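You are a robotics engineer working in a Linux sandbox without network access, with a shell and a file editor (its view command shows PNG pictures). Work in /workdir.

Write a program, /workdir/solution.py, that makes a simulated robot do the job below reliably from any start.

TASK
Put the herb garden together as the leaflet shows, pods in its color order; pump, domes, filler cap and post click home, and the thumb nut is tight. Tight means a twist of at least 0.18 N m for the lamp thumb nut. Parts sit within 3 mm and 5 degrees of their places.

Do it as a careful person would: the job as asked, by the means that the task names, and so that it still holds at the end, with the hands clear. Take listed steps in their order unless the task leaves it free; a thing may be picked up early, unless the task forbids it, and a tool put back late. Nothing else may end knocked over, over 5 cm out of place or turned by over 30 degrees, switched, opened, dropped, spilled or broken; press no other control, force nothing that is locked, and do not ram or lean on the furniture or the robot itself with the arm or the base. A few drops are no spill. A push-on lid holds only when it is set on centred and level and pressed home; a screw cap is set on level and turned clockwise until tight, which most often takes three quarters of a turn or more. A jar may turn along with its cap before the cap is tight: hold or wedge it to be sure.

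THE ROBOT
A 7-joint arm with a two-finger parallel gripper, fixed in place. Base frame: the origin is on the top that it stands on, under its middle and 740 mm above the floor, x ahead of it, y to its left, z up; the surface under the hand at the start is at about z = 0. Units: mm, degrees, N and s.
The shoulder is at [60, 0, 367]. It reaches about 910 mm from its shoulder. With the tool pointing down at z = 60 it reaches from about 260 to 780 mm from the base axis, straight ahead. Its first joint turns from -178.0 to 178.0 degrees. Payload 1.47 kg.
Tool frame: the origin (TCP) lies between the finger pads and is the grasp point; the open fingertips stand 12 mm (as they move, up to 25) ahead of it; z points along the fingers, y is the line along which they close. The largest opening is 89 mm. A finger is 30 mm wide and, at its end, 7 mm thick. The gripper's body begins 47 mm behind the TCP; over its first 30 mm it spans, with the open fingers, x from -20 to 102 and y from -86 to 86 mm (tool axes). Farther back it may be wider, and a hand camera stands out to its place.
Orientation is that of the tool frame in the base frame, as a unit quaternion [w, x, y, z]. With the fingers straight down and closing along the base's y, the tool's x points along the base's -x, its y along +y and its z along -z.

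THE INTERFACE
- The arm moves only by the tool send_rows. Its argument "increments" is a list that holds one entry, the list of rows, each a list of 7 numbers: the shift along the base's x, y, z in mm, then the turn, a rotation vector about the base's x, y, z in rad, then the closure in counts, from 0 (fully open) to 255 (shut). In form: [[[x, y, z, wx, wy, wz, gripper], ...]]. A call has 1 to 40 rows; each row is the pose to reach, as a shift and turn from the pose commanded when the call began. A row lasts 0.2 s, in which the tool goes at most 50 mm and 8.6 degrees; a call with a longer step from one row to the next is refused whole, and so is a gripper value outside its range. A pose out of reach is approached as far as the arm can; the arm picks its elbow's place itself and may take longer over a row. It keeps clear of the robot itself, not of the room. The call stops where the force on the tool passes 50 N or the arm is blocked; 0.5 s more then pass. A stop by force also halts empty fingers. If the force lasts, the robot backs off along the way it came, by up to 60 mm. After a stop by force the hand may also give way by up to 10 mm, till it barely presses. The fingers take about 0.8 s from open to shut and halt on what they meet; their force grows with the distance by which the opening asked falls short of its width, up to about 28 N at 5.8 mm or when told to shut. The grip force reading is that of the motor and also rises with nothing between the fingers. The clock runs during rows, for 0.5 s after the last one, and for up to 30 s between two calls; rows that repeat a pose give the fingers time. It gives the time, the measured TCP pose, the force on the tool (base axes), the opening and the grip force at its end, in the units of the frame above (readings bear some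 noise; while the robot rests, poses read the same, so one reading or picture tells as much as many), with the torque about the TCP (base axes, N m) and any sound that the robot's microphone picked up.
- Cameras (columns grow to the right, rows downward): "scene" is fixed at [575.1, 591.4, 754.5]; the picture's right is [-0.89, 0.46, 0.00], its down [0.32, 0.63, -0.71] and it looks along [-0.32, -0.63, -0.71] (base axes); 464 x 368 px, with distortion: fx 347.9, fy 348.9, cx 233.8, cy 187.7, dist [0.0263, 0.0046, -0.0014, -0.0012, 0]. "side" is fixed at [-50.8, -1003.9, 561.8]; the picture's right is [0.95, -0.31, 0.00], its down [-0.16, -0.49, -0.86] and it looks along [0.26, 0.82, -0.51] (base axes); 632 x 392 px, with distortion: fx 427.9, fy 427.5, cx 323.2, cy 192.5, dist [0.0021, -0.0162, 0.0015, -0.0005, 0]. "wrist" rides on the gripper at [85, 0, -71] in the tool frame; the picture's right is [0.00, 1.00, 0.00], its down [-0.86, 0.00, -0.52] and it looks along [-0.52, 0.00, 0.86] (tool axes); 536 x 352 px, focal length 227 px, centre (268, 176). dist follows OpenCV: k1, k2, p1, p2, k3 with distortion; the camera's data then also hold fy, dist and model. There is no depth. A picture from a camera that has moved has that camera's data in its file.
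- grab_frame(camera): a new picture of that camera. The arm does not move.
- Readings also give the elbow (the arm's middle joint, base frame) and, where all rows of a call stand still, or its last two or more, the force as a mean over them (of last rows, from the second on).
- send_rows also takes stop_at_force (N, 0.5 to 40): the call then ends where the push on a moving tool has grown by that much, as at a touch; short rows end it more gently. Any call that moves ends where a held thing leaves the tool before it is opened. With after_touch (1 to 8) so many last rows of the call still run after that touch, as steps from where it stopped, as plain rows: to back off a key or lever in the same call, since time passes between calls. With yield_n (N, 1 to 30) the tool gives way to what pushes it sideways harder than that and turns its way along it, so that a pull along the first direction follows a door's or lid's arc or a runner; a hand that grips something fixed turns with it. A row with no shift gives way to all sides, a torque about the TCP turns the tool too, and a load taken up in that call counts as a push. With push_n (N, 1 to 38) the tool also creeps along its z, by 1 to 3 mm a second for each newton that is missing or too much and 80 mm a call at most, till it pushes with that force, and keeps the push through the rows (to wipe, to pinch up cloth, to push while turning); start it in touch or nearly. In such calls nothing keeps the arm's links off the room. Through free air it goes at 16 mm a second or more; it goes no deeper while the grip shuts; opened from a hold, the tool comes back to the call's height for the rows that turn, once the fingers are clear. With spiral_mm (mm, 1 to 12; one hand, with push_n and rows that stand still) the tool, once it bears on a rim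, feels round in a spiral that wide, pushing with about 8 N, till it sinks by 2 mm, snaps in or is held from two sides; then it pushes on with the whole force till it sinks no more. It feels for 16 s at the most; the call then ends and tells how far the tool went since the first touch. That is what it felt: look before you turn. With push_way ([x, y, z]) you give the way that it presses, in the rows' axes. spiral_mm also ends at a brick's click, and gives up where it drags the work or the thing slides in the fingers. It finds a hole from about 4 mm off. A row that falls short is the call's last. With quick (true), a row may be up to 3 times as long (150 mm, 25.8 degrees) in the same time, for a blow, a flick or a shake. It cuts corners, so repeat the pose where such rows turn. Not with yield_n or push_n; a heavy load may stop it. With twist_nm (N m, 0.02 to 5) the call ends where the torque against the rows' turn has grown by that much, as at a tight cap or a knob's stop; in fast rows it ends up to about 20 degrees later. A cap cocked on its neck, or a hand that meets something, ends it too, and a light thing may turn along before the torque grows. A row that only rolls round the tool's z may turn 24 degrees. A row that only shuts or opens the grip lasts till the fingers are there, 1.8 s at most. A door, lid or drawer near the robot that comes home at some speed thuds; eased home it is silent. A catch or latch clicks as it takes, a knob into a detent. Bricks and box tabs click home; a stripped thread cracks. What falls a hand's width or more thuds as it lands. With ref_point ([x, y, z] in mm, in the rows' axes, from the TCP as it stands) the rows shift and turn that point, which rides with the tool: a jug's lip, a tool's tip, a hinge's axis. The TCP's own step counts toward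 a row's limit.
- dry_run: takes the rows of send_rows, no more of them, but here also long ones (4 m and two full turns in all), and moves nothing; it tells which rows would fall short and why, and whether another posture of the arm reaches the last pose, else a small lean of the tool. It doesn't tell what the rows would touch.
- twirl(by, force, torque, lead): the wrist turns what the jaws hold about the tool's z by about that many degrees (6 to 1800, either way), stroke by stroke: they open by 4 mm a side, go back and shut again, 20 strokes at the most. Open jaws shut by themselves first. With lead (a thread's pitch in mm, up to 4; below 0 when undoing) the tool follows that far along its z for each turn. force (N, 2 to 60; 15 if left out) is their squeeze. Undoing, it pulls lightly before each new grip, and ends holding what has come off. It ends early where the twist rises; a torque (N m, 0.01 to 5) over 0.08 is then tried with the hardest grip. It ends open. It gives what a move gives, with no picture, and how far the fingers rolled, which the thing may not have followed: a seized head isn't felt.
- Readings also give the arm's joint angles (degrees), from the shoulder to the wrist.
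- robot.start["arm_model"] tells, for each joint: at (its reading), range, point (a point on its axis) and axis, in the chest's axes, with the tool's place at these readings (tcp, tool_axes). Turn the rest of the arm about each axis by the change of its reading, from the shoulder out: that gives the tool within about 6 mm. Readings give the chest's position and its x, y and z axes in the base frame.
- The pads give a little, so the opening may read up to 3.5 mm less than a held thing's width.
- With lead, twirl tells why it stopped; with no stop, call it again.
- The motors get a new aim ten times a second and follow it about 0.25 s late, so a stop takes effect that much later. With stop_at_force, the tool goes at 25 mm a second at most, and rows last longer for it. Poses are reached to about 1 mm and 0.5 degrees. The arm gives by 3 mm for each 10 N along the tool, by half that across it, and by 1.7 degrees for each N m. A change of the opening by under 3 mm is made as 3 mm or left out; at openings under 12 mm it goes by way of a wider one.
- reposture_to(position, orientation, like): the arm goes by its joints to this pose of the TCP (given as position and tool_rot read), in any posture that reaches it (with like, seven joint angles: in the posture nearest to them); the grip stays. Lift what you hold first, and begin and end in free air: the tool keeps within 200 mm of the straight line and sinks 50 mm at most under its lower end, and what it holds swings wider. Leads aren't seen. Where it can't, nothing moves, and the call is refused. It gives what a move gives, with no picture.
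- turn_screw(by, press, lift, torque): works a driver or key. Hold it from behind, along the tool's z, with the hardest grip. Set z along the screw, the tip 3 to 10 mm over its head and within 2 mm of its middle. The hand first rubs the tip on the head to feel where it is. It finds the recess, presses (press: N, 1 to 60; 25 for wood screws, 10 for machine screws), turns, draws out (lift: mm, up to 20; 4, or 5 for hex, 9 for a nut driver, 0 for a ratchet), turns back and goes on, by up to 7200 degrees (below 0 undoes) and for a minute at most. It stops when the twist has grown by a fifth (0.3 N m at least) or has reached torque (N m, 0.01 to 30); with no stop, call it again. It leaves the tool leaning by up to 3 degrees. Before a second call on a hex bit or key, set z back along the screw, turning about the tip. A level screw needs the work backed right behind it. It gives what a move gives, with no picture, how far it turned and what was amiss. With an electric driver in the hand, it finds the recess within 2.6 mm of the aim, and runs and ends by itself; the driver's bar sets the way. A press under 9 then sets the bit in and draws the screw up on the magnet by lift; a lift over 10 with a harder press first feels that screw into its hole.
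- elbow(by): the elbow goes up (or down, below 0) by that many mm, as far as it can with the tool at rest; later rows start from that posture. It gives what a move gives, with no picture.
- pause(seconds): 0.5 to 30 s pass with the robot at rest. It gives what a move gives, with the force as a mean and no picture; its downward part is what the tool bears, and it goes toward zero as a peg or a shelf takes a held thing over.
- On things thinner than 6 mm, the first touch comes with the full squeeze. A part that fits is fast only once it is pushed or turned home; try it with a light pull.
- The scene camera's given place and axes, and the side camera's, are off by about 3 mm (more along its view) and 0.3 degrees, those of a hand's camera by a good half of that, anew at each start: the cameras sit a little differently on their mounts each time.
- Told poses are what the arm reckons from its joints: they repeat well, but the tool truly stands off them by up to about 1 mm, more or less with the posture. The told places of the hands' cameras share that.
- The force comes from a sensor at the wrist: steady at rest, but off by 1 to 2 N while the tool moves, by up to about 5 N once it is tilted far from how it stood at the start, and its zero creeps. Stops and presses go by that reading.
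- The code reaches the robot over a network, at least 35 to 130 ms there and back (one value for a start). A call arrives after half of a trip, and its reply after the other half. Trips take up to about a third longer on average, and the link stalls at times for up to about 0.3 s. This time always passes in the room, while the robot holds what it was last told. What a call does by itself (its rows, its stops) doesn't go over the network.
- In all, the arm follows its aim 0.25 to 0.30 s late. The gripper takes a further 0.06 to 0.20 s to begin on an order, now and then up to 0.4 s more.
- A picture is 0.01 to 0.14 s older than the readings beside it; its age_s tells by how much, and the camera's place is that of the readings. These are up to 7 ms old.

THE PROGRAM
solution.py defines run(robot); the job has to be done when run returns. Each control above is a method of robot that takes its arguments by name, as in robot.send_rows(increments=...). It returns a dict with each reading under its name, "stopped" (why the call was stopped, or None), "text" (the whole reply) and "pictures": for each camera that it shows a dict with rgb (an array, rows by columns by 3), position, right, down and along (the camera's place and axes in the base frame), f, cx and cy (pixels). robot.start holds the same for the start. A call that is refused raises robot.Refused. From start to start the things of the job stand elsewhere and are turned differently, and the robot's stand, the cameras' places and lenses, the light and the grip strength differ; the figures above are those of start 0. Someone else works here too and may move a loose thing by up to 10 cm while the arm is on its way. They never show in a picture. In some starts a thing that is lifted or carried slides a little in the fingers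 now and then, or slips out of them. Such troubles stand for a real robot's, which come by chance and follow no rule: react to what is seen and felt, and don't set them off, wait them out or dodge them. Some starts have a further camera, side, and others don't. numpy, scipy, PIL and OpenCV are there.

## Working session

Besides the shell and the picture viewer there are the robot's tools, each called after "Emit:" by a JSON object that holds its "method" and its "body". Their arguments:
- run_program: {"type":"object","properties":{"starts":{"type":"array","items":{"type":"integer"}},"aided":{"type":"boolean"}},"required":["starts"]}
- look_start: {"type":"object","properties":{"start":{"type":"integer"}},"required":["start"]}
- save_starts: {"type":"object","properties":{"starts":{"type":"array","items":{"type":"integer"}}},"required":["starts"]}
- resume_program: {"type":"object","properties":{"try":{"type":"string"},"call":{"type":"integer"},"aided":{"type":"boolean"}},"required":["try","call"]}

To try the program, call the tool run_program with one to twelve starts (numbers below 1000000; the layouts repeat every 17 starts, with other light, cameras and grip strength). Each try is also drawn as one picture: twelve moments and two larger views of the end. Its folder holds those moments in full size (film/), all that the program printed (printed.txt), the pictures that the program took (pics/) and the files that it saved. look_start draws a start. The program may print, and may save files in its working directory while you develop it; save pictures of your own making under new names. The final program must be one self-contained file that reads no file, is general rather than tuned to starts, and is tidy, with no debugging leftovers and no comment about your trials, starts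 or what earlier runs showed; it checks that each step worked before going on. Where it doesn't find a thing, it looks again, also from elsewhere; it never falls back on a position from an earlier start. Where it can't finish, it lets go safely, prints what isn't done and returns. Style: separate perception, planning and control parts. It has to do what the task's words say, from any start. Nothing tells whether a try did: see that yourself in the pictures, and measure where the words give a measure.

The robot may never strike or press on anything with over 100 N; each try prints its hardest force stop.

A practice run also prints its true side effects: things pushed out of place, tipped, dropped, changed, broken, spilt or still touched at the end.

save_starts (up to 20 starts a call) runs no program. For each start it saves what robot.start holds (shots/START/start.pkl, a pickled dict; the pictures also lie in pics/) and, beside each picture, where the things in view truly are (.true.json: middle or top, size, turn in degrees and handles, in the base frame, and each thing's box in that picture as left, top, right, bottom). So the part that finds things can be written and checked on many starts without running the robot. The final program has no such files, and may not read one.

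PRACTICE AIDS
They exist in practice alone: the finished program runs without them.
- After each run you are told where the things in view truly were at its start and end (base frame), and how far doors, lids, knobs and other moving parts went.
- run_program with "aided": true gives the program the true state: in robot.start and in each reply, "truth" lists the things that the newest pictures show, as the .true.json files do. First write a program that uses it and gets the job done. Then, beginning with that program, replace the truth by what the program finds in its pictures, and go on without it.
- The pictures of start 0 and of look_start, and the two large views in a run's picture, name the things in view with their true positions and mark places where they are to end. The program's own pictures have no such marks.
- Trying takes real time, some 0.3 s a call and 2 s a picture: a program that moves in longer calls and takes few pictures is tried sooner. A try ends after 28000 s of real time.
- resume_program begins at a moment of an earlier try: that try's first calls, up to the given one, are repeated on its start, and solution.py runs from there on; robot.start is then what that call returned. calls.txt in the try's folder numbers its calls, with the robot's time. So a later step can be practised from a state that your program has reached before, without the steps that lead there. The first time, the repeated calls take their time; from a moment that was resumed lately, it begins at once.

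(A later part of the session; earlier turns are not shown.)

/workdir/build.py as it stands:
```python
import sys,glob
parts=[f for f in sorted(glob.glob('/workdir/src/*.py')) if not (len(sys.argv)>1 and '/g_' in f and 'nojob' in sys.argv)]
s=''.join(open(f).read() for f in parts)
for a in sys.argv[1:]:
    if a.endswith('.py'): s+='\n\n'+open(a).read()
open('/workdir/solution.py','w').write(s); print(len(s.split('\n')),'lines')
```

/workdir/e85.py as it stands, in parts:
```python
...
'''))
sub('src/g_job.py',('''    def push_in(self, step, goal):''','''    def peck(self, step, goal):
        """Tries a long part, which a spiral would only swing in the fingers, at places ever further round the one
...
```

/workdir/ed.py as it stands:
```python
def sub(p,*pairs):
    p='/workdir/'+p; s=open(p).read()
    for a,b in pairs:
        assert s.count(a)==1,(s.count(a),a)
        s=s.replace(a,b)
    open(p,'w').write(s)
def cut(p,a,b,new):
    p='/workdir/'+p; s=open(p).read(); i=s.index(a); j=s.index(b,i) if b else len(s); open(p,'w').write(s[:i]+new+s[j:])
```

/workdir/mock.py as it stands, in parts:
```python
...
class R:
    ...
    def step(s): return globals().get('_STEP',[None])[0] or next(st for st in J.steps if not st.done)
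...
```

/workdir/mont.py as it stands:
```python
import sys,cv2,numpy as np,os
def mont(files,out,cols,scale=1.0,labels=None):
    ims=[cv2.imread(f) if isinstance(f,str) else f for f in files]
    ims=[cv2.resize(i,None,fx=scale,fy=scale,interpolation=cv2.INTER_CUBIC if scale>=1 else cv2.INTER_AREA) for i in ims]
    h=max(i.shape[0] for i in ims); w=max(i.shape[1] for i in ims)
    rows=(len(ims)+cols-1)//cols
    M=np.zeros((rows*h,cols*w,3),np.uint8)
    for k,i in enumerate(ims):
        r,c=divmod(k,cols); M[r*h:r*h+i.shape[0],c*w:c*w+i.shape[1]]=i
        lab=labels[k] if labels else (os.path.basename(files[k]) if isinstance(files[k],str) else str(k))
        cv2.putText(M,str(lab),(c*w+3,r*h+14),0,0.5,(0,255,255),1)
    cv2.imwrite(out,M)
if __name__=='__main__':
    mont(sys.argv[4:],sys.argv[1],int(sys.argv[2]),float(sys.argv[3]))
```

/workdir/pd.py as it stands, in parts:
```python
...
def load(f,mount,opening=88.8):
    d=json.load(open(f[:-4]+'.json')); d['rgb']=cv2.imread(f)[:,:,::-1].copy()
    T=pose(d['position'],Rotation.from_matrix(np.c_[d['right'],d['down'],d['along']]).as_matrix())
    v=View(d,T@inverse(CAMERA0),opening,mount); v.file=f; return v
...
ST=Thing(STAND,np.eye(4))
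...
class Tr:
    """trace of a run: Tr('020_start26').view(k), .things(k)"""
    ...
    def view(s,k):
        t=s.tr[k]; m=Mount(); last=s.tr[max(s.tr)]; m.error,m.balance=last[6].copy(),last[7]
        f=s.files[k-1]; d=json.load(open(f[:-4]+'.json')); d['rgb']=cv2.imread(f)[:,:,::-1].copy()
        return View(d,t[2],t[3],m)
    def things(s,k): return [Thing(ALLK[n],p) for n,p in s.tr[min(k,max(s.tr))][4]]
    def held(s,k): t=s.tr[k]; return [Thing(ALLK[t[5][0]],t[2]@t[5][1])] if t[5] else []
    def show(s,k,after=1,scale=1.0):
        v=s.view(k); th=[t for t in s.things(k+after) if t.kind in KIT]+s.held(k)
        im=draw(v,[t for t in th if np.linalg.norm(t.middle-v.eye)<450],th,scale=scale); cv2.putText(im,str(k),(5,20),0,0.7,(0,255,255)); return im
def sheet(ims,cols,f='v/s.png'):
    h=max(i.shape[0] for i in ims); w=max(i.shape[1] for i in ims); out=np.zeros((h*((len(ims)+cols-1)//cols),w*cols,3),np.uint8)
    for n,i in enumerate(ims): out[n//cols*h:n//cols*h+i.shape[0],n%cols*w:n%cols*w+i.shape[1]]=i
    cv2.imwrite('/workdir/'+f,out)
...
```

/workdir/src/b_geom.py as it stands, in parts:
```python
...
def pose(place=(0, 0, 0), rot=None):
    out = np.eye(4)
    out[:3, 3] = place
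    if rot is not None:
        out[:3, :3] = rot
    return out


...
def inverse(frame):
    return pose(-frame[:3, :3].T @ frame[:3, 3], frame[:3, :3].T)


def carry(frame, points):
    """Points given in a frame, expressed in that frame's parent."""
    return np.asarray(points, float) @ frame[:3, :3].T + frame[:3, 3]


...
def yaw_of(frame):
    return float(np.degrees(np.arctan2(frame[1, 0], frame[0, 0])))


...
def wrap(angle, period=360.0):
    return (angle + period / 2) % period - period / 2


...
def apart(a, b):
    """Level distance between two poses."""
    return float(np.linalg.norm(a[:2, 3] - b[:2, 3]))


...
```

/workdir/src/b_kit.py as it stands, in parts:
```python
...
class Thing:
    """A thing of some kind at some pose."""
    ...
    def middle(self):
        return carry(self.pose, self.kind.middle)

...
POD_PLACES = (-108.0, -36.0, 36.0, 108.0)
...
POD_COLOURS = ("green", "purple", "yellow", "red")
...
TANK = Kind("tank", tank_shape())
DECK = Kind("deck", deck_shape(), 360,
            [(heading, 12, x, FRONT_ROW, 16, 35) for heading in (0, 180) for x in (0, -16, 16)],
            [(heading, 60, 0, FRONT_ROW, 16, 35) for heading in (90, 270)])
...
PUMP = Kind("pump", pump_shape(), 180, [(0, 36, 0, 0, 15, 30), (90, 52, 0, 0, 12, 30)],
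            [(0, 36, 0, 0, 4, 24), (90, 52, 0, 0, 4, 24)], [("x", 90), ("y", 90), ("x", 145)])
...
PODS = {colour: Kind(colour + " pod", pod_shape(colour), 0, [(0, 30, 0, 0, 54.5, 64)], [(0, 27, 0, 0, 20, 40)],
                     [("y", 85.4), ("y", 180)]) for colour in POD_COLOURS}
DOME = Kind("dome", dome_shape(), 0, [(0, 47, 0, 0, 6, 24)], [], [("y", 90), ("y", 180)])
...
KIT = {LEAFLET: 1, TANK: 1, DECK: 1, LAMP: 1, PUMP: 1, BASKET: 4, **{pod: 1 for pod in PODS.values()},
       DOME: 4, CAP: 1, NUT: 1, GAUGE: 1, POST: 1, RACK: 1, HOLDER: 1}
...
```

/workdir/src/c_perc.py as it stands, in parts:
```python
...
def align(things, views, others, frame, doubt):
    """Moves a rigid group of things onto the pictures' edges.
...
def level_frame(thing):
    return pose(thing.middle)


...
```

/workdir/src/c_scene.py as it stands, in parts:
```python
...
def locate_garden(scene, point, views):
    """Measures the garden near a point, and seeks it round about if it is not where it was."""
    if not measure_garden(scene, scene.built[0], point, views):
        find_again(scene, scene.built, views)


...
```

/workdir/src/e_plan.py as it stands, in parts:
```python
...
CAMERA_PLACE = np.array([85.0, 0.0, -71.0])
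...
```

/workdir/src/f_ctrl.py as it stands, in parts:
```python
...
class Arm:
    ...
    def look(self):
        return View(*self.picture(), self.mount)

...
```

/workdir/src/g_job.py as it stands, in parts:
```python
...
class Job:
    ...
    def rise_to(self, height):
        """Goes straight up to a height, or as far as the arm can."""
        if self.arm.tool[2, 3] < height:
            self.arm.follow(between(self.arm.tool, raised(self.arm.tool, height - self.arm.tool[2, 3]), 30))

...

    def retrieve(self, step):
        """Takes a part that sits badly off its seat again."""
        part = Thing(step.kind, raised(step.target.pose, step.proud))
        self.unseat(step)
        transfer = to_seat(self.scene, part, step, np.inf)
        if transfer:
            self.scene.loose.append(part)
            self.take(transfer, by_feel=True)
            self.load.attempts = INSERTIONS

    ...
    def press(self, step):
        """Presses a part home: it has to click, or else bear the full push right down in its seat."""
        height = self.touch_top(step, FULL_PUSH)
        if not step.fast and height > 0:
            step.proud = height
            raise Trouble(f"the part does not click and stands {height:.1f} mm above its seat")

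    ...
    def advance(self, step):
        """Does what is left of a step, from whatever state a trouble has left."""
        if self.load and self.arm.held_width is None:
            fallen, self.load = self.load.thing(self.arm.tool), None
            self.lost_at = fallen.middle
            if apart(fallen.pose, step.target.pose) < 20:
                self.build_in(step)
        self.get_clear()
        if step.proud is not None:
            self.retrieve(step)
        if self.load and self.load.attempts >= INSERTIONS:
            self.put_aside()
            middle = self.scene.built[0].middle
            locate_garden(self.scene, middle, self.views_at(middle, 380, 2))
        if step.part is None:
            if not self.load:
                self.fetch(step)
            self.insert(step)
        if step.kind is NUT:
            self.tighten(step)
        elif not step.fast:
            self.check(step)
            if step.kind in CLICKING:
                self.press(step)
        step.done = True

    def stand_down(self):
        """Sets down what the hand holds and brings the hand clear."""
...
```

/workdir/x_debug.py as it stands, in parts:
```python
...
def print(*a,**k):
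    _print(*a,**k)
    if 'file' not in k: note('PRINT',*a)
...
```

View /workdir/v/s.png

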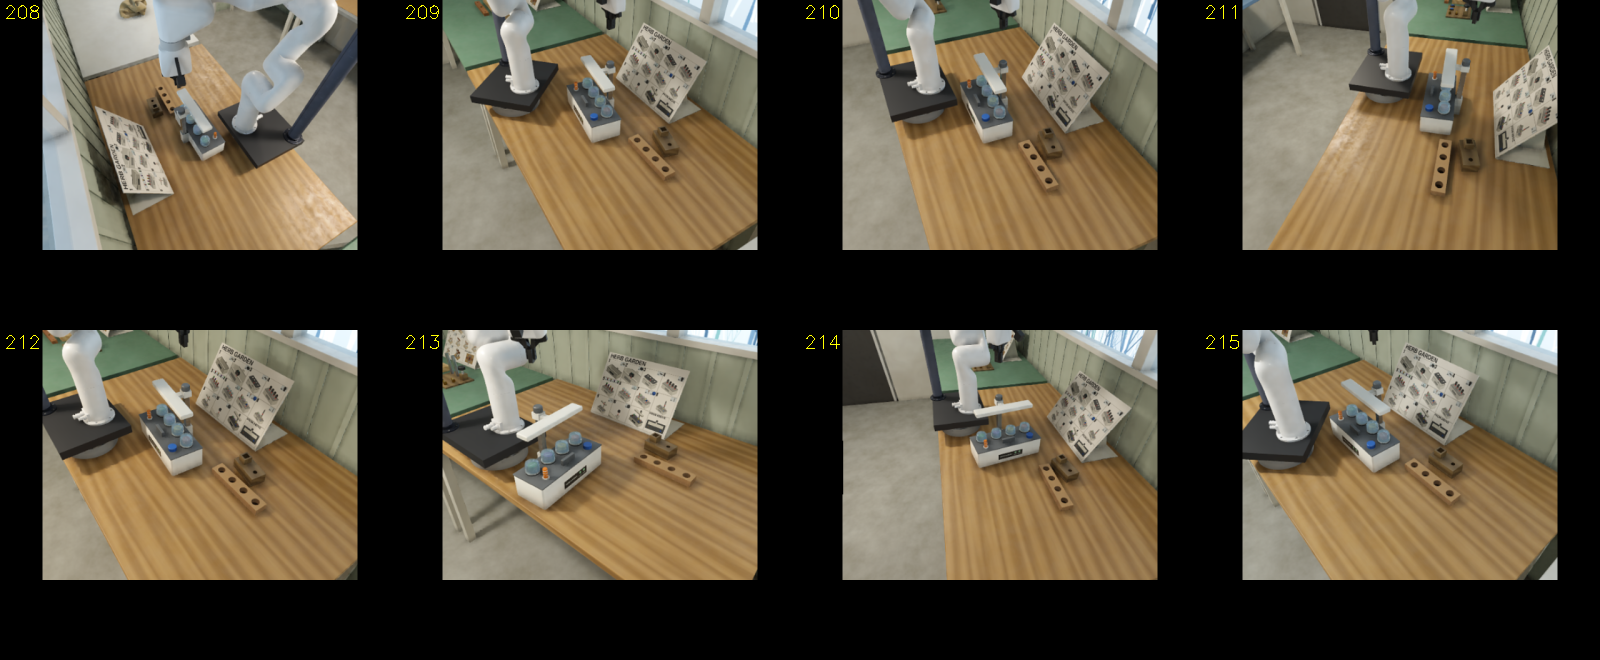

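```bash
cd /workdir && cat > t102.py <<'E'
import pickle,glob,numpy as np
np.set_printoptions(precision=1,suppress=True,linewidth=200)
first=True
for d in sorted(glob.glob('runs/039_*')+glob.glob('runs/040_*')):
    tr=pickle.load(open(d+'/trace.pkl','rb'))
    T=[t[8] for t in tr if t[8]]
    if first: print(T[-1][:3]); first=False
    good=[x for x in T if sum('basket' in t['name'] for t in x)==4 and sum('pod' in t['name'] for t in x)==4 and any('deck' in t['name'] for t in x) and any('tank' in t['name'] for t in x)]
    x=good[-1]; g=lambda s:[t for t in x if s in t['name']]
    def fr(t,off): a=np.radians(t['yaw']); R=np.array([[np.cos(a),-np.sin(a)],[np.sin(a),np.cos(a)]]); return lambda q:(np.array(q['centre'][:2])-t['centre'][:2])@R+off
    tank,deck=g('tank')[0],g('deck')[0]; inT,inD=fr(tank,(0,16)),fr(deck,(0,0))
    B=sorted(g('basket'),key=lambda t:inD(t)[0]); P=sorted(g('pod'),key=lambda t:inD(t)[0]); X=(-108,-36,36,108)
    print(d[-7:],'deck',inT(deck),'%.1f'%(deck['yaw']-tank['yaw']),'b/deck',*[inD(b)-(x_,22) for b,x_ in zip(B,X)],'p/b',np.array([np.linalg.norm(inD(p)-inD(b)) for p,b in zip(P,B)]),'tilt',[t.get('tilt',0) for t in B+P])
E
python3 t102.py | cut -c1-900
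```

```text
[{'name': 'herb garden tank', 'centre': [389.0, -10.0, 44.0], 'size': [310.0, 162.0, 88.0], 'yaw': -53.0, 'tilt': 0, 'foot_top_z': [0.0, 88.0]}, {'name': 'planting deck', 'centre': [376.0, -20.0, 97.0], 'size': [310.0, 130.0, 35.0], 'yaw': -53.0, 'tilt': 0, 'foot_top_z': [79.0, 114.0]}, {'name': 'grow basket', 'centre': [417.0, -35.0, 79.0], 'size': [49.0, 49.0, 57.0], 'yaw': -157.0, 'tilt': 0, 'foot_top_z': [50.0, 107.0]}]
start73 deck [ 0.2 -0.4] 0.0 b/deck [ 0.8 -1.4] [-0.6 -0.7] [0.7 1.7] [0.3 0.4] p/b [1.  1.  1.4 1.4] tilt [0, 0, 0, 0, 0, 0, 0, 0]
start74 deck [0.6 0. ] 0.0 b/deck [ 0.2 -0.7] [ 0.2 -0.2] [0.2 0.3] [0.3 0.8] p/b [1.4 1.  1.  1.4] tilt [0, 0, 0, 0, 0, 0, 0, 0]
start76 deck [ 0.7 -0. ] 0.0 b/deck [-0.9 -0.3] [-1.5  0.2] [-0.2  0.9] [0.1 1.4] p/b [1.  2.2 1.4 2. ] tilt [0, 0, 0, 0, 0, 0, 0, 0]
start78 deck [-0.2 -0.1] 0.0 b/deck [-0.9  0.4] [-0.4 -0.7] [ 1.3 -1. ] [1.1 0. ] p/b [1.  1.  0.  1.4] tilt [0, 0, 0, 0, 0, 0, 0, 0]
start80 deck [ 0.5 -0.3] 0.0 b/deck [0.3 1.1] [0.1 0.9] [1.1 1.5] [-0.2  0.4] p/b [1. 2. 1. 1.] tilt [0, 0, 0, 0, 0, 0, 0, 0]
start81 deck [ 0.2 -0.3] 0.0 b/deck [-0.8  0.2] [0.4 0.5] [0.5 1. ] [-0.4  0.7] p/b [1. 1. 0. 0.] tilt [0, 0, 0, 0, 0, 0, 0, 0]
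start94 deck [-0.1 -0. ] 0.0 b/deck [ 0.2 -1.4] [0.5 0.5] [-0.5 -1.4] [-0.2  0.5] p/b [1.  1.4 0.  1. ] tilt [0, 0, 0, 0, 0, 0, 0, 0]
start96 deck [0.3 0.4] 0.0 b/deck [-0.6  0.9] [-1.2  1.4] [1.1 0.6] [-0.2  0.4] p/b [1.4 1.  1.  1.4] tilt [0, 0, 0, 0, 0, 0, 0, 0]
tart105 deck [ 0.1 -0.4] 1.0 b/deck [-0.1  1.8] [0.7 1.5] [0.7 0.7] [-0.6  0. ] p/b [2.2 1.  1.  1.4] tilt [0, 0, 0, 0, 0, 0, 0, 0]
tart113 deck [ 0.3 -1. ] 0.0 b/deck [1.5 1.6] [ 1.  -0.7] [1.1 0.6] [ 2.  -1.7] p/b [1.4 1.  1.  1.4] tilt [0, 0, 0, 0, 0, 0, 0, 0]
tart130 deck [ 0.3 -1. ] 0.0 b/deck [0.8 0.9] [0.2 1.4] [1.1 0.6] [-0.9  1.1] p/b [1.4 1.  2.  1. ] tilt [0, 0, 0, 0, 0, 0, 0, 0]
start82 deck [-0.7 -0. ] -1.0 b/deck [ 0.2 -0.7] [-0.8 -0.3] [-0.7 -0.8] [0.3 0.8] p/b [2.  1.  0.  1.4] tilt [0, 0, 0, 0, 0, 0, 0, 0]
start83 deck [0.7 1. ] 0.0 b/deck [1.4 1.9] [ 0.4 -0.4] [0.4 0.4] [0.4 0.1] p/b [ 1.   2.   1.4 78.2] tilt [0, 0, 0, 0, 0, 0, 0, 86]
start86 deck [-1.  -0.2] 0.0 b/deck [1.6 1.8] [ 1.  -0.2] [ 1.2 -0. ] [1.3 0.1] p/b [0.  0.  1.4 0. ] tilt [0, 0, 0, 0, 0, 0, 0, 0]
start88 deck [ 1.2 -0.6] 0.0 b/deck [-0.3  0.4] [0.5 0.1] [0.1 1.5] [-1.3  0.8] p/b [1.  1.  1.  1.4] tilt [0, 0, 0, 0, 0, 0, 0, 0]
start90 deck [0.8 0.4] 0.0 b/deck [-1.4 -1. ] [0.1 0.1] [-1.2 -0.7] [-0.5  1. ] p/b [1.4 1.  0.  1. ] tilt [0, 0, 0, 0, 0, 0, 0, 0]
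```

```bash
cd /workdir && cat > t103.py <<'E'
exec(open('/workdir/pd.py').read())
runs=[os.path.basename(d) for a in sys.argv[1:] for d in sorted(glob.glob(f'/workdir/runs/{a}_*'))]
res=[]
for r in runs:
    T=Tr(r); ks=sorted(T.tr)
    def built(k): 
        th=T.things(k); tank=[t for t in th if t.kind is TANK]
        return [t for t in th if t.kind in KIT and t.middle[2]>25 and np.abs(carry(inverse(tank[0].pose),t.middle)[:2]/(150,62)).max()<1] if tank else []
    meas={c:[] for c in POD_COLOURS}; mb={c:[] for c in range(4)}; md=[]
    for k in ks:
        b=built(k)
        if not any(t.kind in PODS.values() for t in b) or sum(t.kind is DOME for t in b)>2: continue
        tank=[t for t in b if t.kind is TANK][0]
        if np.linalg.norm(carry(T.tr[k][2],CAMERA_PLACE)-tank.middle)>400: continue
        v=T.view(k); held=T.held(k); deck=[t for t in b if t.kind is DECK][0]
        D=Thing(DECK,deck.pose); f=align([D],[v],[t for t in b if t is not deck]+held,level_frame(D),(2,2,0,0,0,0.7))
        if f.support<0.35 or f.count<40: continue
        for p in b:
            if p.kind in PODS.values() and not any(t.kind is DOME and apart(t.pose,p.pose)<10 for t in b) and np.linalg.norm(p.middle-v.eye)<300:
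                P=Thing(p.kind,p.pose); g=align([P],[v],[t for t in b if t is not p]+held,level_frame(P),(2.5,2.5,0,0,0,0))
                if g.support>0.45 and g.count>30:
                    q=carry(inverse(D.pose),P.pose[:3,3])[:2]; meas[p.kind.name.split()[0]].append(q-(POD_PLACES[np.abs(q[0]-np.array(POD_PLACES)).argmin()],22))
    m=np.array([np.median(meas[c],axis=0) if meas[c] else (np.nan,np.nan) for c in POD_COLOURS]); res.append(m)
    print(r,*m,'norm',np.linalg.norm(m,axis=1),[len(meas[c]) for c in POD_COLOURS],'sd %.2f'%np.mean([np.std(meas[c],axis=0).mean() for c in POD_COLOURS if len(meas[c])>1]),flush=True)
n=np.linalg.norm(np.vstack(res),axis=1); print('rms',np.sqrt(np.nanmean(n**2)),'max',np.nanmax(n),'mean',np.nanmean(np.vstack(res),axis=0))
E
(OMP_NUM_THREADS=1 timeout 550 python3 t103.py 042 > o1.log 2>&1 &) ; OMP_NUM_THREADS=1 timeout 550 python3 t103.py 039 > o2.log 2>&1; sleep 15; cat o1.log o2.log
```

```text
042_start200 [0.4 0.2] [-1.1 -0.3] [-0.4 -0.3] [ 2.2 -0.2] norm [0.4 1.2 0.5 2.3] [1, 4, 5, 3] sd 0.59
042_start201 [-0.9 -0.6] [ 0.8 -0.3] [1.  0.7] [-0.8  1.3] norm [1.1 0.9 1.2 1.5] [1, 6, 9, 3] sd 0.36
042_start202 [1.  1.2] [0.4 0.1] [-0.1  0.2] [0.7 0.7] norm [1.6 0.4 0.3 0.9] [5, 9, 4, 3] sd 0.31
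042_start203 [-0.6  0. ] [-0.6  0.2] [ 0.5 -0.1] [ 0.7 -1.1] norm [0.6 0.7 0.5 1.3] [8, 8, 8, 3] sd 0.28
042_start204 [ 0.4 -0.1] [0.6 0. ] [ 0.7 -0.3] [2.1 0.1] norm [0.4 0.6 0.8 2.1] [7, 8, 7, 3] sd 0.32
042_start205 [0.9 0.3] [ 1.3 -0.5] [ 0.1 -0.9] [-0.4 -1.1] norm [1.  1.4 0.9 1.2] [2, 4, 4, 3] sd 0.08
042_start206 [-0.8 -0.1] [ 0.8 -1.4] [0.8 0.1] [-1.1  0.5] norm [0.8 1.6 0.8 1.2] [4, 7, 4, 3] sd 0.13
042_start207 [-0.1  0. ] [ 0.9 -0.6] [1.  0.6] [0.9 0.2] norm [0.1 1.1 1.2 1. ] [2, 8, 10, 1] sd 0.39
rms 1.0953931160338242 max 2.253834039676835 mean [ 0.4 -0. ]
039_start73 [ 1.6 -1.8] [-2.  -1.7] [1.1 0.1] [ 0.4 -0.2] norm [2.4 2.6 1.1 0.4] [7, 8, 4, 1] sd 0.34
039_start74 [-0.6 -1.1] [0.8 0.2] [1.5 0.1] [ 1.3 -0.8] norm [1.2 0.8 1.5 1.5] [5, 4, 7, 3] sd 0.27
039_start76 [0.2 0.5] [-0.5  1.9] [-0.3  1.3] [1.4 0.5] norm [0.5 1.9 1.3 1.5] [3, 4, 7, 5] sd 0.40
039_start78 [-0.2  1.2] [-1.1 -0.2] [ 0.8 -1. ] [-0.1  0.3] norm [1.2 1.1 1.2 0.3] [4, 3, 6, 5] sd 0.58
039_start80 [-0.8  0.7] [0.3 0.5] [-0.2  1.3] [ 0.1 -0.3] norm [1.  0.6 1.3 0.3] [4, 3, 1, 1] sd 0.15
039_start81 [-0.  -0.2] [-0.  0.] [0.9 0.2] [ 0.1 -0.5] norm [0.2 0.  0.9 0.5] [1, 7, 7, 3] sd 0.27
039_start94 [0.1 0.7] [0.7 0.9] [ 0.8 -0.9] [ 0.3 -0.6] norm [0.7 1.1 1.3 0.7] [4, 4, 4, 3] sd 0.27
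039_start96 [-0.5  0.8] [-1.7  1. ] [ 0.6 -0.9] [ 1.1 -0.1] norm [1.  1.9 1.1 1.1] [7, 7, 7, 5] sd 0.60
rms 1.2296331196047636 max 2.6493993953232526 mean [0.2 0.1]
```

```bash
cd /workdir && cat > t104.py <<'E'
import pickle,glob,numpy as np
np.set_printoptions(precision=1,suppress=True,linewidth=200)
E={'early':[],'end':[]}; PB={'early':[],'end':[]}; BT={'early':[],'end':[]}
for d in sorted(glob.glob('runs/03[4589]_*')+glob.glob('runs/040_*')):
    try: tr=pickle.load(open(d+'/trace.pkl','rb'))
    except Exception: continue
    def seated(x): return x and sum('basket' in t['name'] and t['centre'][2]==79 for t in x)==4 and sum('pod' in t['name'] and t['centre'][2]==86 for t in x)==4 and any('tank' in t['name'] for t in x)
    good=[t for t in tr if seated(t[8])]
    if len(good)<8: continue
    for name,t in (('early',good[0]),('end',good[-1])):
        x=t[8]; g=lambda s:[q for q in x if s in q['name']]; tank=g('tank')[0]
        P=[p for n,p in t[4] if n=='tank'][0]; a=np.arctan2(P[1,0],P[0,0]); a=np.radians(np.clip(np.degrees(a),tank['yaw']-.5,tank['yaw']+.5)); R=np.array([[np.cos(a),-np.sin(a)],[np.sin(a),np.cos(a)]])
        inT=lambda q:(np.array(q['centre'][:2])-tank['centre'][:2])@R+(0,16)
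        N=np.c_[(-108,-36,36,108),[22]*4]
        p=np.array(sorted(map(list,map(inT,g('pod')))))-N; b=np.array(sorted(map(list,map(inT,g('basket')))))-N
        E[name].append(p); PB[name].append(p-b); BT[name].append(b)
    print(d[5:],np.linalg.norm(E['early'][-1],axis=1),np.linalg.norm(E['end'][-1],axis=1),end=' | ' if len(E['end'])%2 else '\n')
print()
for k in E:
    for nm,D in (('pod/tank',E),('pod/basket',PB),('basket/tank',BT)):
        n=np.linalg.norm(np.vstack(D[k]),axis=1); print(k,nm,len(n),'rms %.2f'%np.sqrt((n**2).mean()),'true rms %.2f'%np.sqrt((n**2).mean()-1/3),'max',np.sort(n)[-5:],'mean',np.vstack(D[k]).mean(0))
E
python3 t104.py
```

```text
034_start53 [2.2 1.2 1.2 0.9] [2.9 0.5 1.2 0.9] | 034_start54 [3.  0.4 3.  1.7] [1.2 1.4 0.7 0.8]
034_start56 [1.6 2.1 1.6 1.3] [1.3 1.9 1.5 1.5] | 034_start57 [2.1 1.2 0.9 1.3] [0.7 2.6 2.8 1.1]
034_start59 [1.6 1.6 1.5 0.9] [0.8 1.3 1.4 1.9] | 034_start61 [1.4 2.  0.9 0.5] [0.5 2.5 1.2 0.4]
034_start62 [2.3 2.4 2.  1.5] [0.4 1.5 2.  1.5] | 034_start63 [3.  2.7 1.6 0.8] [2.7 1.  0.5 2.1]
035_start64 [1.9 1.6 2.4 2.9] [1.1 0.6 0.6 1.2] | 035_start65 [2.  1.5 1.2 0.4] [1.7 0.8 1.3 1.2]
035_start66 [1.5 1.3 3.1 2.1] [1.4 2.1 1.8 2.1] | 035_start67 [1.8 2.8 1.9 0.9] [1.9 2.8 2.5 0.9]
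035_start68 [2.2 1.3 0.9 2.4] [2.1 1.9 1.1 1.8] | 035_start72 [1.7 3.1 1.9 2. ] [0.9 2.4 0.9 0.4]
035_start75 [1.9 2.6 2.8 2.9] [1.1 2.4 1.8 2.9] | 035_start77 [0.6 1.4 0.9 1.6] [0.5 2.5 2.3 2.6]
038_start69 [1.  1.7 1.1 0.4] [1.4 0.6 1.3 1.2] | 038_start70 [1.4 2.6 2.6 2.7] [1.7 0.5 1.6 1. ]
038_start71 [1.9 1.6 1.8 1.1] [1.6 1.6 0.8 1.7] | 038_start84 [2.9 3.2 1.2 2.6] [1.5 1.6 0.4 0.4]
038_start85 [1.4 1.5 1.7 0.7] [1.2 0.5 1.1 1.1] | 038_start89 [2.6 2.3 2.2 2.7] [1.  2.3 2.2 2. ]
038_start92 [1.3 2.7 1.4 2.8] [1.7 1.8 1.5 1.3] | 039_start73 [3.5 2.9 2.1 1.1] [2.3 1.9 2.6 0.5]
039_start74 [0.3 2.6 1.8 2. ] [1.2 1.3 1.9 2.2] | 039_start76 [1.1 2.6 1.9 2.3] [1.2 2.4 1.7 3.1]
039_start78 [0.9 0.9 1.6 1.4] [1.8 1.9 1.6 1.2] | 039_start80 [1.8 1.5 1.8 0.9] [0.7 2.6 1.6 1.3]
039_start81 [1.1 1.8 2.3 1.5] [0.4 0.6 1.  0.3] | 039_start94 [1.2 1.3 0.9 1.2] [0.6 2.  1.5 0.5]
039_start96 [1.5 3.1 0.7 1.7] [2.4 2.  0.7 1.6] | 040_start105 [2.4 2.  2.  3.2] [2.  1.7 1.1 2.8]
040_start113 [1.9 2.2 3.4 3.7] [0.9 2.2 2.4 2.7] | 040_start130 [3.7 2.9 3.6 1.5] [1.6 1.7 1.  1.6]
040_start82 [1.2 0.8 0.2 1.9] [2.2 0.2 1.6 1.5] | 040_start86 [1.4 1.5 1.  0.4] [0.9 0.7 1.4 0.8]
040_start88 [2.  0.5 2.  0.8] [1.2 1.4 2.  1.5] | 040_start90 [0.9 1.3 1.8 0.8] [2.  0.3 0.5 0.5]

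early pod/tank 152 rms 1.94 true rms 1.85 max [3.4 3.5 3.6 3.7 3.7] mean [0.5 0.9]
early pod/basket 152 rms 1.06 true rms 0.89 max [2.  2.  2.  2.2 2.2] mean [-0.   0.2]
early basket/tank 152 rms 1.49 true rms 1.37 max [2.6 2.7 2.7 2.9 2.9] mean [0.5 0.7]
end pod/tank 152 rms 1.62 true rms 1.51 max [2.8 2.8 2.9 2.9 3.1] mean [0.3 0.4]
end pod/basket 152 rms 1.13 true rms 0.97 max [2.  2.  2.  2.2 2.2] mean [-0.   0.2]
end basket/tank 152 rms 1.29 true rms 1.15 max [2.2 2.3 2.4 2.5 3.7] mean [0.3 0.1]
```

```bash
cd /workdir && sed -n '/plan deck/,/plan basket 1/p' runs/042_start203/log.txt | cut -c1-150; echo; tail -32 runs/044_start214/calls.txt | awk '{printf "%s:%s:%s ",$1,$2,$4}'; echo; ls runs/044_start214/pics | tail -4; ls runs/044_start214/film
```

```text
[ 108  233] plan deck ('2.8 tilt 22 at', [237.0, 166.0], '', 'lean 0')
[ 120  240]   sight pic 19 deck m0.55 s0.77 n141 d [-0.2 -0.1] -0.0
[ 131  248]   feel True off [0.4 0.2 0.5] z44.9 F[0. 0. 0.] w27.9 
[ 134  250]   grasp z44.7 F[0. 0. 0.] w12.1 
[ 143  263]   slide [-0.4  0.1  0.1] [ 0.1 -0.1 -0. ] s0.77 n212
[ 143  263]   garden pic 22 True s0.36 n21 tank [-0.   0.2] -0.1 base [-0.   0.2]
[ 150  270]   feel True off [-0.3 -0.1  0.1] z137.2 F[-0.  1. -2.] w12.1 
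[ 155  276]   feel False off [0.3 0.  9.9] z131.0 F[-0.  1. -2.] w12.1 : the force on the
[ 157  279]   feel True off [-0.1 -0.2  0.2] z137.3 F[-0.  1. -2.] w12.1 
[ 162  284]   feel False off [ 0.2 -0.2 11.5] z132.6 F[-0. -0. -2.] w12.1 : the force on the
[ 165  287]   feel True off [ 0.4  0.1 -0.1] z137.0 F[-0.  1. -2.] w12.1 
[ 171  295]   feel False off [ 0.1  0.2 10. ] z131.1 F[-0.  1. -2.] w12.1 : the force on the
[ 174  298]   feel True off [0.1 0.7 0.3] z137.4 F[-0.  1. -2.] w12.1 
[ 179  305]   feel False off [0.1 0.1 8.8] z129.9 F[-0.  1. -2.] w12.1 : the force on the
[ 182  308]   feel True off [ 0.4 -0.3  0.5] z137.6 F[-0.  1. -2.] w12.1 
[ 187  314]   feel False off [ 0.6 -0.3  9.4] z130.5 F[-1.  1. -1.] w12.1 : the force on the
[ 188  316] PRINT deck: the deck does not go into the tank
[ 194  323]   slide [0.  0.  0.6] [ 0.3 -0.8 -0.3] s0.73 n210
[ 194  323]   garden pic 24 True s0.38 n41 tank [-0.5  0.2] -0.1 base [-0.5  0.2]
[ 200  330]   feel True off [-0.1 -0.3 -0.1] z137.0 F[ 0.  0. -2.] w12.1 
[ 207  339]   feel False off [-0.1 -0.8 10.5] z131.6 F[ 0.  0. -1.] w12.1 : the force on the
[ 209  343]   feel True off [-0.1 -0.3 -0. ] z137.1 F[-0.  0. -2.] w12.1 
[ 214  349]   feel False off [-0.8  0.1 10.5] z131.6 F[-0.  0. -2.] w12.1 : the force on the
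[ 217  353]   feel True off [ 0.8 -0.3  0.1] z137.2 F[-0.  0. -2.] w12.1 
[ 222  359]   feel False off [ 0.2 -0.5 12. ] z133.1 F[-0.  0. -2.] w12.1 : the force on the
[ 225  362]   feel True off [ 0.1 -0.4 -0. ] z137.1 F[-0.  0. -2.] w12.1 
[ 232  372]   feel False off [ 0.2 -0.3  2.6] z123.7 F[ 0.  0. -0.] w12.1 : the force on the
[ 235  375]   garden pic 25 True s0.74 n177 tank [-2.5 -0. ] 0.3 base [-2.5 -0. ]
[ 235  375]   sight pic 25 deck m0.64 s0.72 n146 d [-0.1  0. ] -0.0
[ 235  377] plan basket 1 ('1.0 tilt 12 at', [201.0, -455.0], '', 'lean 0')

762:1176.5:send_rows 763:1231.6:twirl 764:1301.1:twirl 765:1302.2:send_rows 766:1304.0:send_rows 767:1310.3:send_rows 768:1313.3:send_rows 769:1314.8:send_rows 770:1316.2:send_rows 771:1318.5:send_rows 772:1319.2:send_rows 773:1321.1:send_rows 774:1322.5:send_rows 775:1326.3:send_rows 776:1327.5:send_rows 777:1329.0:send_rows 778:1330.6:send_rows 779:1331.6:send_rows 780:1340.2:send_rows 781:1341.1:send_rows 782:1395.4:twirl 783:1408.8:twirl 784:1409.9:send_rows 785:1411.5:send_rows 786:1416.4:send_rows 787:1417.5:send_rows 788:1418.9:send_rows 789:1420.4:send_rows 790:1424.4:send_rows 791:1425.8:send_rows 792:1427.2:send_rows 793:1429.3:send_rows 
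811_wrist.json
811_wrist.png
813_wrist.json
813_wrist.png
00_0s.png
01_36s.png
02_112s.png
03_161s.png
04_224s.png
05_315s.png
06_484s.png
07_665s.png
08_824s.png
09_963s.png
10_1232s.png
11_1429s.png
```

```bash
cd /workdir && sed -n '/plan pump/,/plan deck/p' runs/042_start203/log.txt | cut -c1-170; cat > t105.py <<'E'
exec(open('/workdir/pd.py').read())
T=Tr('042_start203'); ref=[t for t in T.things(19) if t.kind is TANK][0]
for k in range(15,28):
    th=[t for t in T.things(k) if t.kind is not TANK and t.kind in KIT]+T.held(k)+[ST]; v=T.view(k); t=Thing(TANK,ref.pose)
    f=align([t],[v],th,level_frame(t),(4,4,0,0,0,1.5)); print(k,T.held(k) and T.held(k)[0].kind.name,'s%.2f n%d'%(f.support,f.count),carry(inverse(ref.pose),t.pose[:3,3])[:2],'%.2f'%wrap(yaw_of(t.pose)-yaw_of(ref.pose)))
sheet([T.show(k,0) for k in (19,21,22)],3)
E
OMP_NUM_THREADS=1 python3 t105.py; for d in runs/0{39,40,42}_*; do echo -n "${d:5} "; sed -n '/plan deck/,/plan basket 1/p' $d/log.txt | grep -E "garden pic|feel False" | awk '/garden/{printf "G%s %s ",$7,$8; for(i=9;i<=NF;i++) if($i=="base") break; else printf "%s",$i; printf " "} /feel/{printf "F "}'; echo; done | cut -c1-170
```

```text
[  35  163] plan pump ('1.9 tilt 0 at', [224.0, -368.0], '', 'lean 0')
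[  69  186]   sight pic 15 pump m0.69 s0.69 n62 d [-0.2 -0.7] 0.0
[  74  189]   feel True off [ 0.5 -0.1 -0.4] z38.9 F[-0.  0.  0.] w67.9 
[  77  192]   grasp z39.1 F[0. 0. 0.] w52.1 
[  80  196]   swing off [ 8. -0. -7.  0.  1.  0. -1.]
[  84  202]   slide [ 0.1  0.1 -0. ] [-0.2 -0.2  0. ] s0.51 n82
[  84  202]   garden pic 18 True s0.85 n258 tank [-0.2 -0.3] 0.0 base [-0.2 -0.3]
[ 100  217]   feel True off [ 0.2  0.2 -0.4] z60.7 F[ 0.  0. -1.] w52.1 
[ 104  222]    reply snap stopped in row 10: the force on the tool changed by as much as was asked; the commanded pose now lies on the row's line, as far along as the too
[ 105  223]   feel False off [-0.9  0.   2.4] z49.5 F[-5.  3. 16.] w52.1 : the force on the
[ 105  223]   bear 22.0 k12.0 moved [0. 0. 0.] []
[ 108  233] plan deck ('2.8 tilt 22 at', [237.0, 166.0], '', 'lean 0')
15 [] s0.90 n10 [ 0.5 -0.1] -0.17
16 [] s0.00 n0 [ 0. -0.] 0.00
17 pump s0.89 n124 [ 0. -0.] -0.00
18 pump s0.81 n134 [-0.  0.] 0.00
19 [] s0.95 n18 [-0.4 -3.5] -0.09
20 [] s0.00 n0 [ 0. -0.] 0.00
21 deck s0.98 n23 [ 1.6 -2.3] 0.09
22 deck s0.98 n21 [ 1.9 -2.2] 0.06
23 deck s0.94 n23 [-2.4 -2.5] 0.07
24 deck s0.98 n22 [-1.5 -2.5] 0.08
25 [] s0.61 n42 [-1.  -3.3] -0.47
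26 [] s0.88 n34 [ 0.5 -2.9] 0.41
27 [] s0.00 n0 [ 0. -0.] 0.00
039_start73 GTrue s0.89 n44tank[-0.30.3]0.2 F GTrue s0.68 n174tank[-0.1-0.5]-0.0 
039_start74 GTrue s0.96 n41tank[0.30.1]-0.0 F GTrue s0.70 n175tank[-0.1-0.7]0.3 
039_start76 GTrue s0.93 n44tank[0.70.3]0.0 F GTrue s0.72 n174tank[-0.4-0.6]0.3 
039_start78 GTrue s0.94 n44tank[-0.1-0.6]0.0 F GTrue s0.76 n172tank[0.40.3]0.1 
039_start80 GTrue s0.90 n44tank[-0.20.1]-0.0 F GTrue s0.72 n172tank[0.5-0.4]-0.0 
039_start81 F GTrue s0.91 n45tank[0.2-0.7]0.0 F GTrue s0.72 n177tank[-0.70.5]-0.0 
039_start94 GTrue s0.98 n42tank[-0.0.1]-0.0 GTrue s0.79 n176tank[0.20.2]0.0 
039_start96 GTrue s0.74 n301tank[0.40.4]0.0 F GTrue s0.96 n43tank[-0.20.3]0.0 F GTrue s0.67 n169tank[0.6-0.]0.2 
040_start105 GTrue s0.93 n43tank[-0.30.1]0.1 F GTrue s0.70 n174tank[2.20.1]-0.7 
040_start113 F GTrue s0.77 n44tank[-0.4-0.6]0.2 F GTrue s0.58 n171tank[-0.6-1.8]0.1 
040_start130 F GTrue s0.88 n45tank[-0.40.2]0.2 F GTrue s0.61 n171tank[-0.-0.6]-0.0 
040_start82 GTrue s0.95 n45tank[0.40.3]0.1 F GTrue s0.74 n173tank[-0.50.]0.1 
040_start83 GTrue s0.96 n43tank[1.40.1]0.1 F GTrue s0.53 n171tank[-0.6-0.7]0.2 
040_start86 GTrue s0.96 n43tank[0.10.1]0.1 F GTrue s0.69 n183tank[-0.1-0.8]-0.1 
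040_start88 GTrue s0.96 n44tank[-0.20.3]-0.0 F GTrue s0.61 n169tank[0.40.4]0.3 
040_start90 GTrue s0.97 n44tank[-0.6-0.2]0.0 F GTrue s0.71 n169tank[0.6-0.2]-0.1 
042_start200 F GTrue s0.91 n43tank[-0.40.7]-0.1 F GTrue s0.75 n174tank[-0.4-0.5]0.1 
042_start201 GTrue s0.97 n45tank[-0.10.]-0.0 F GTrue s0.73 n172tank[-0.2-0.6]0.1 
042_start202 GTrue s0.94 n44tank[0.40.2]0.1 F GTrue s0.74 n171tank[0.1-0.4]0.1 
042_start203 GTrue s0.36 n21tank[-0.0.2]-0.1 F F F F F GTrue s0.38 n41tank[-0.50.2]-0.1 F F F F GTrue s0.74 n177tank[-2.5-0.]0.3 
042_start204 GTrue s0.94 n41tank[0.10.]0.1 F F GTrue s0.72 n182tank[-0.4-0.4]0.2 
042_start205 GTrue s0.96 n43tank[0.10.1]0.0 F GTrue s0.72 n183tank[0.60.3]0.0 
042_start206 GTrue s0.74 n43tank[0.70.1]-0.1 F GTrue s0.76 n183tank[-0.5-0.7]0.3 
042_start207 GTrue s0.90 n44tank[-0.5-0.1]-0.0 F GTrue s0.73 n171tank[-0.4-0.5]0.4 
```

View /workdir/v/s.png

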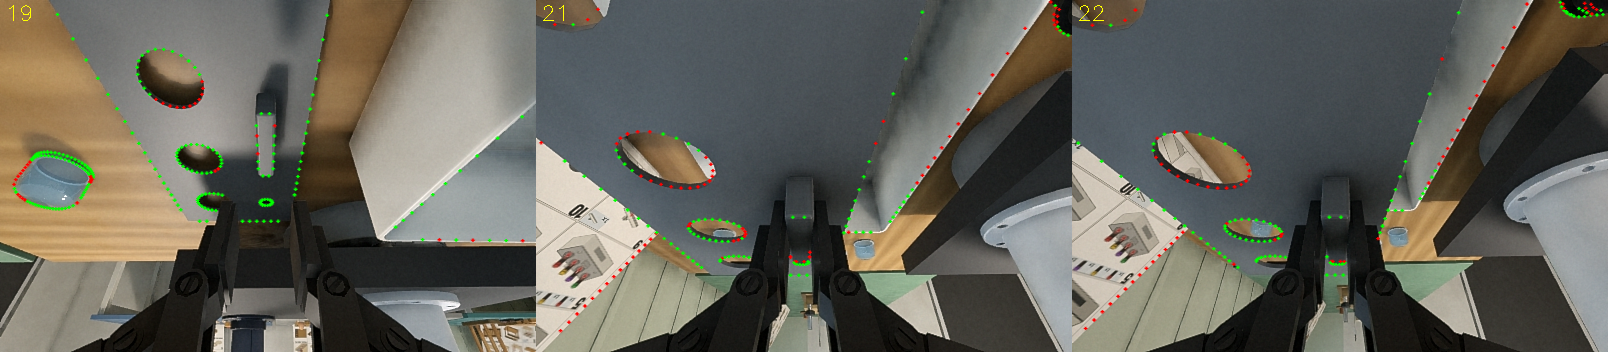

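```bash
cd /workdir && cat > /tmp/mt.py <<'E'
exec(open('/workdir/ed.py').read())
sub('src/g_job.py',('''    def retrieve(self, step):''','''    def measure_tank(self):
        """Measures the tank, which the pump's push may have shoved, before the deck comes to hide it."""
        self.rise_to(170)
        locate_garden(self.scene, self.scene.built[0].middle, [self.arm.look()])

    def retrieve(self, step):'''),
('''                self.press(step)
        step.done = True''','''                self.press(step)
        if step.kind is PUMP:
            self.measure_tank()
        step.done = True'''))
E
python3 /tmp/mt.py && python3 build.py x_debug.py && OMP_NUM_THREADS=1 timeout 550 python3 mock.py 16 2>&1 | tail -3
```

```text
3001 lines
CRASH
```

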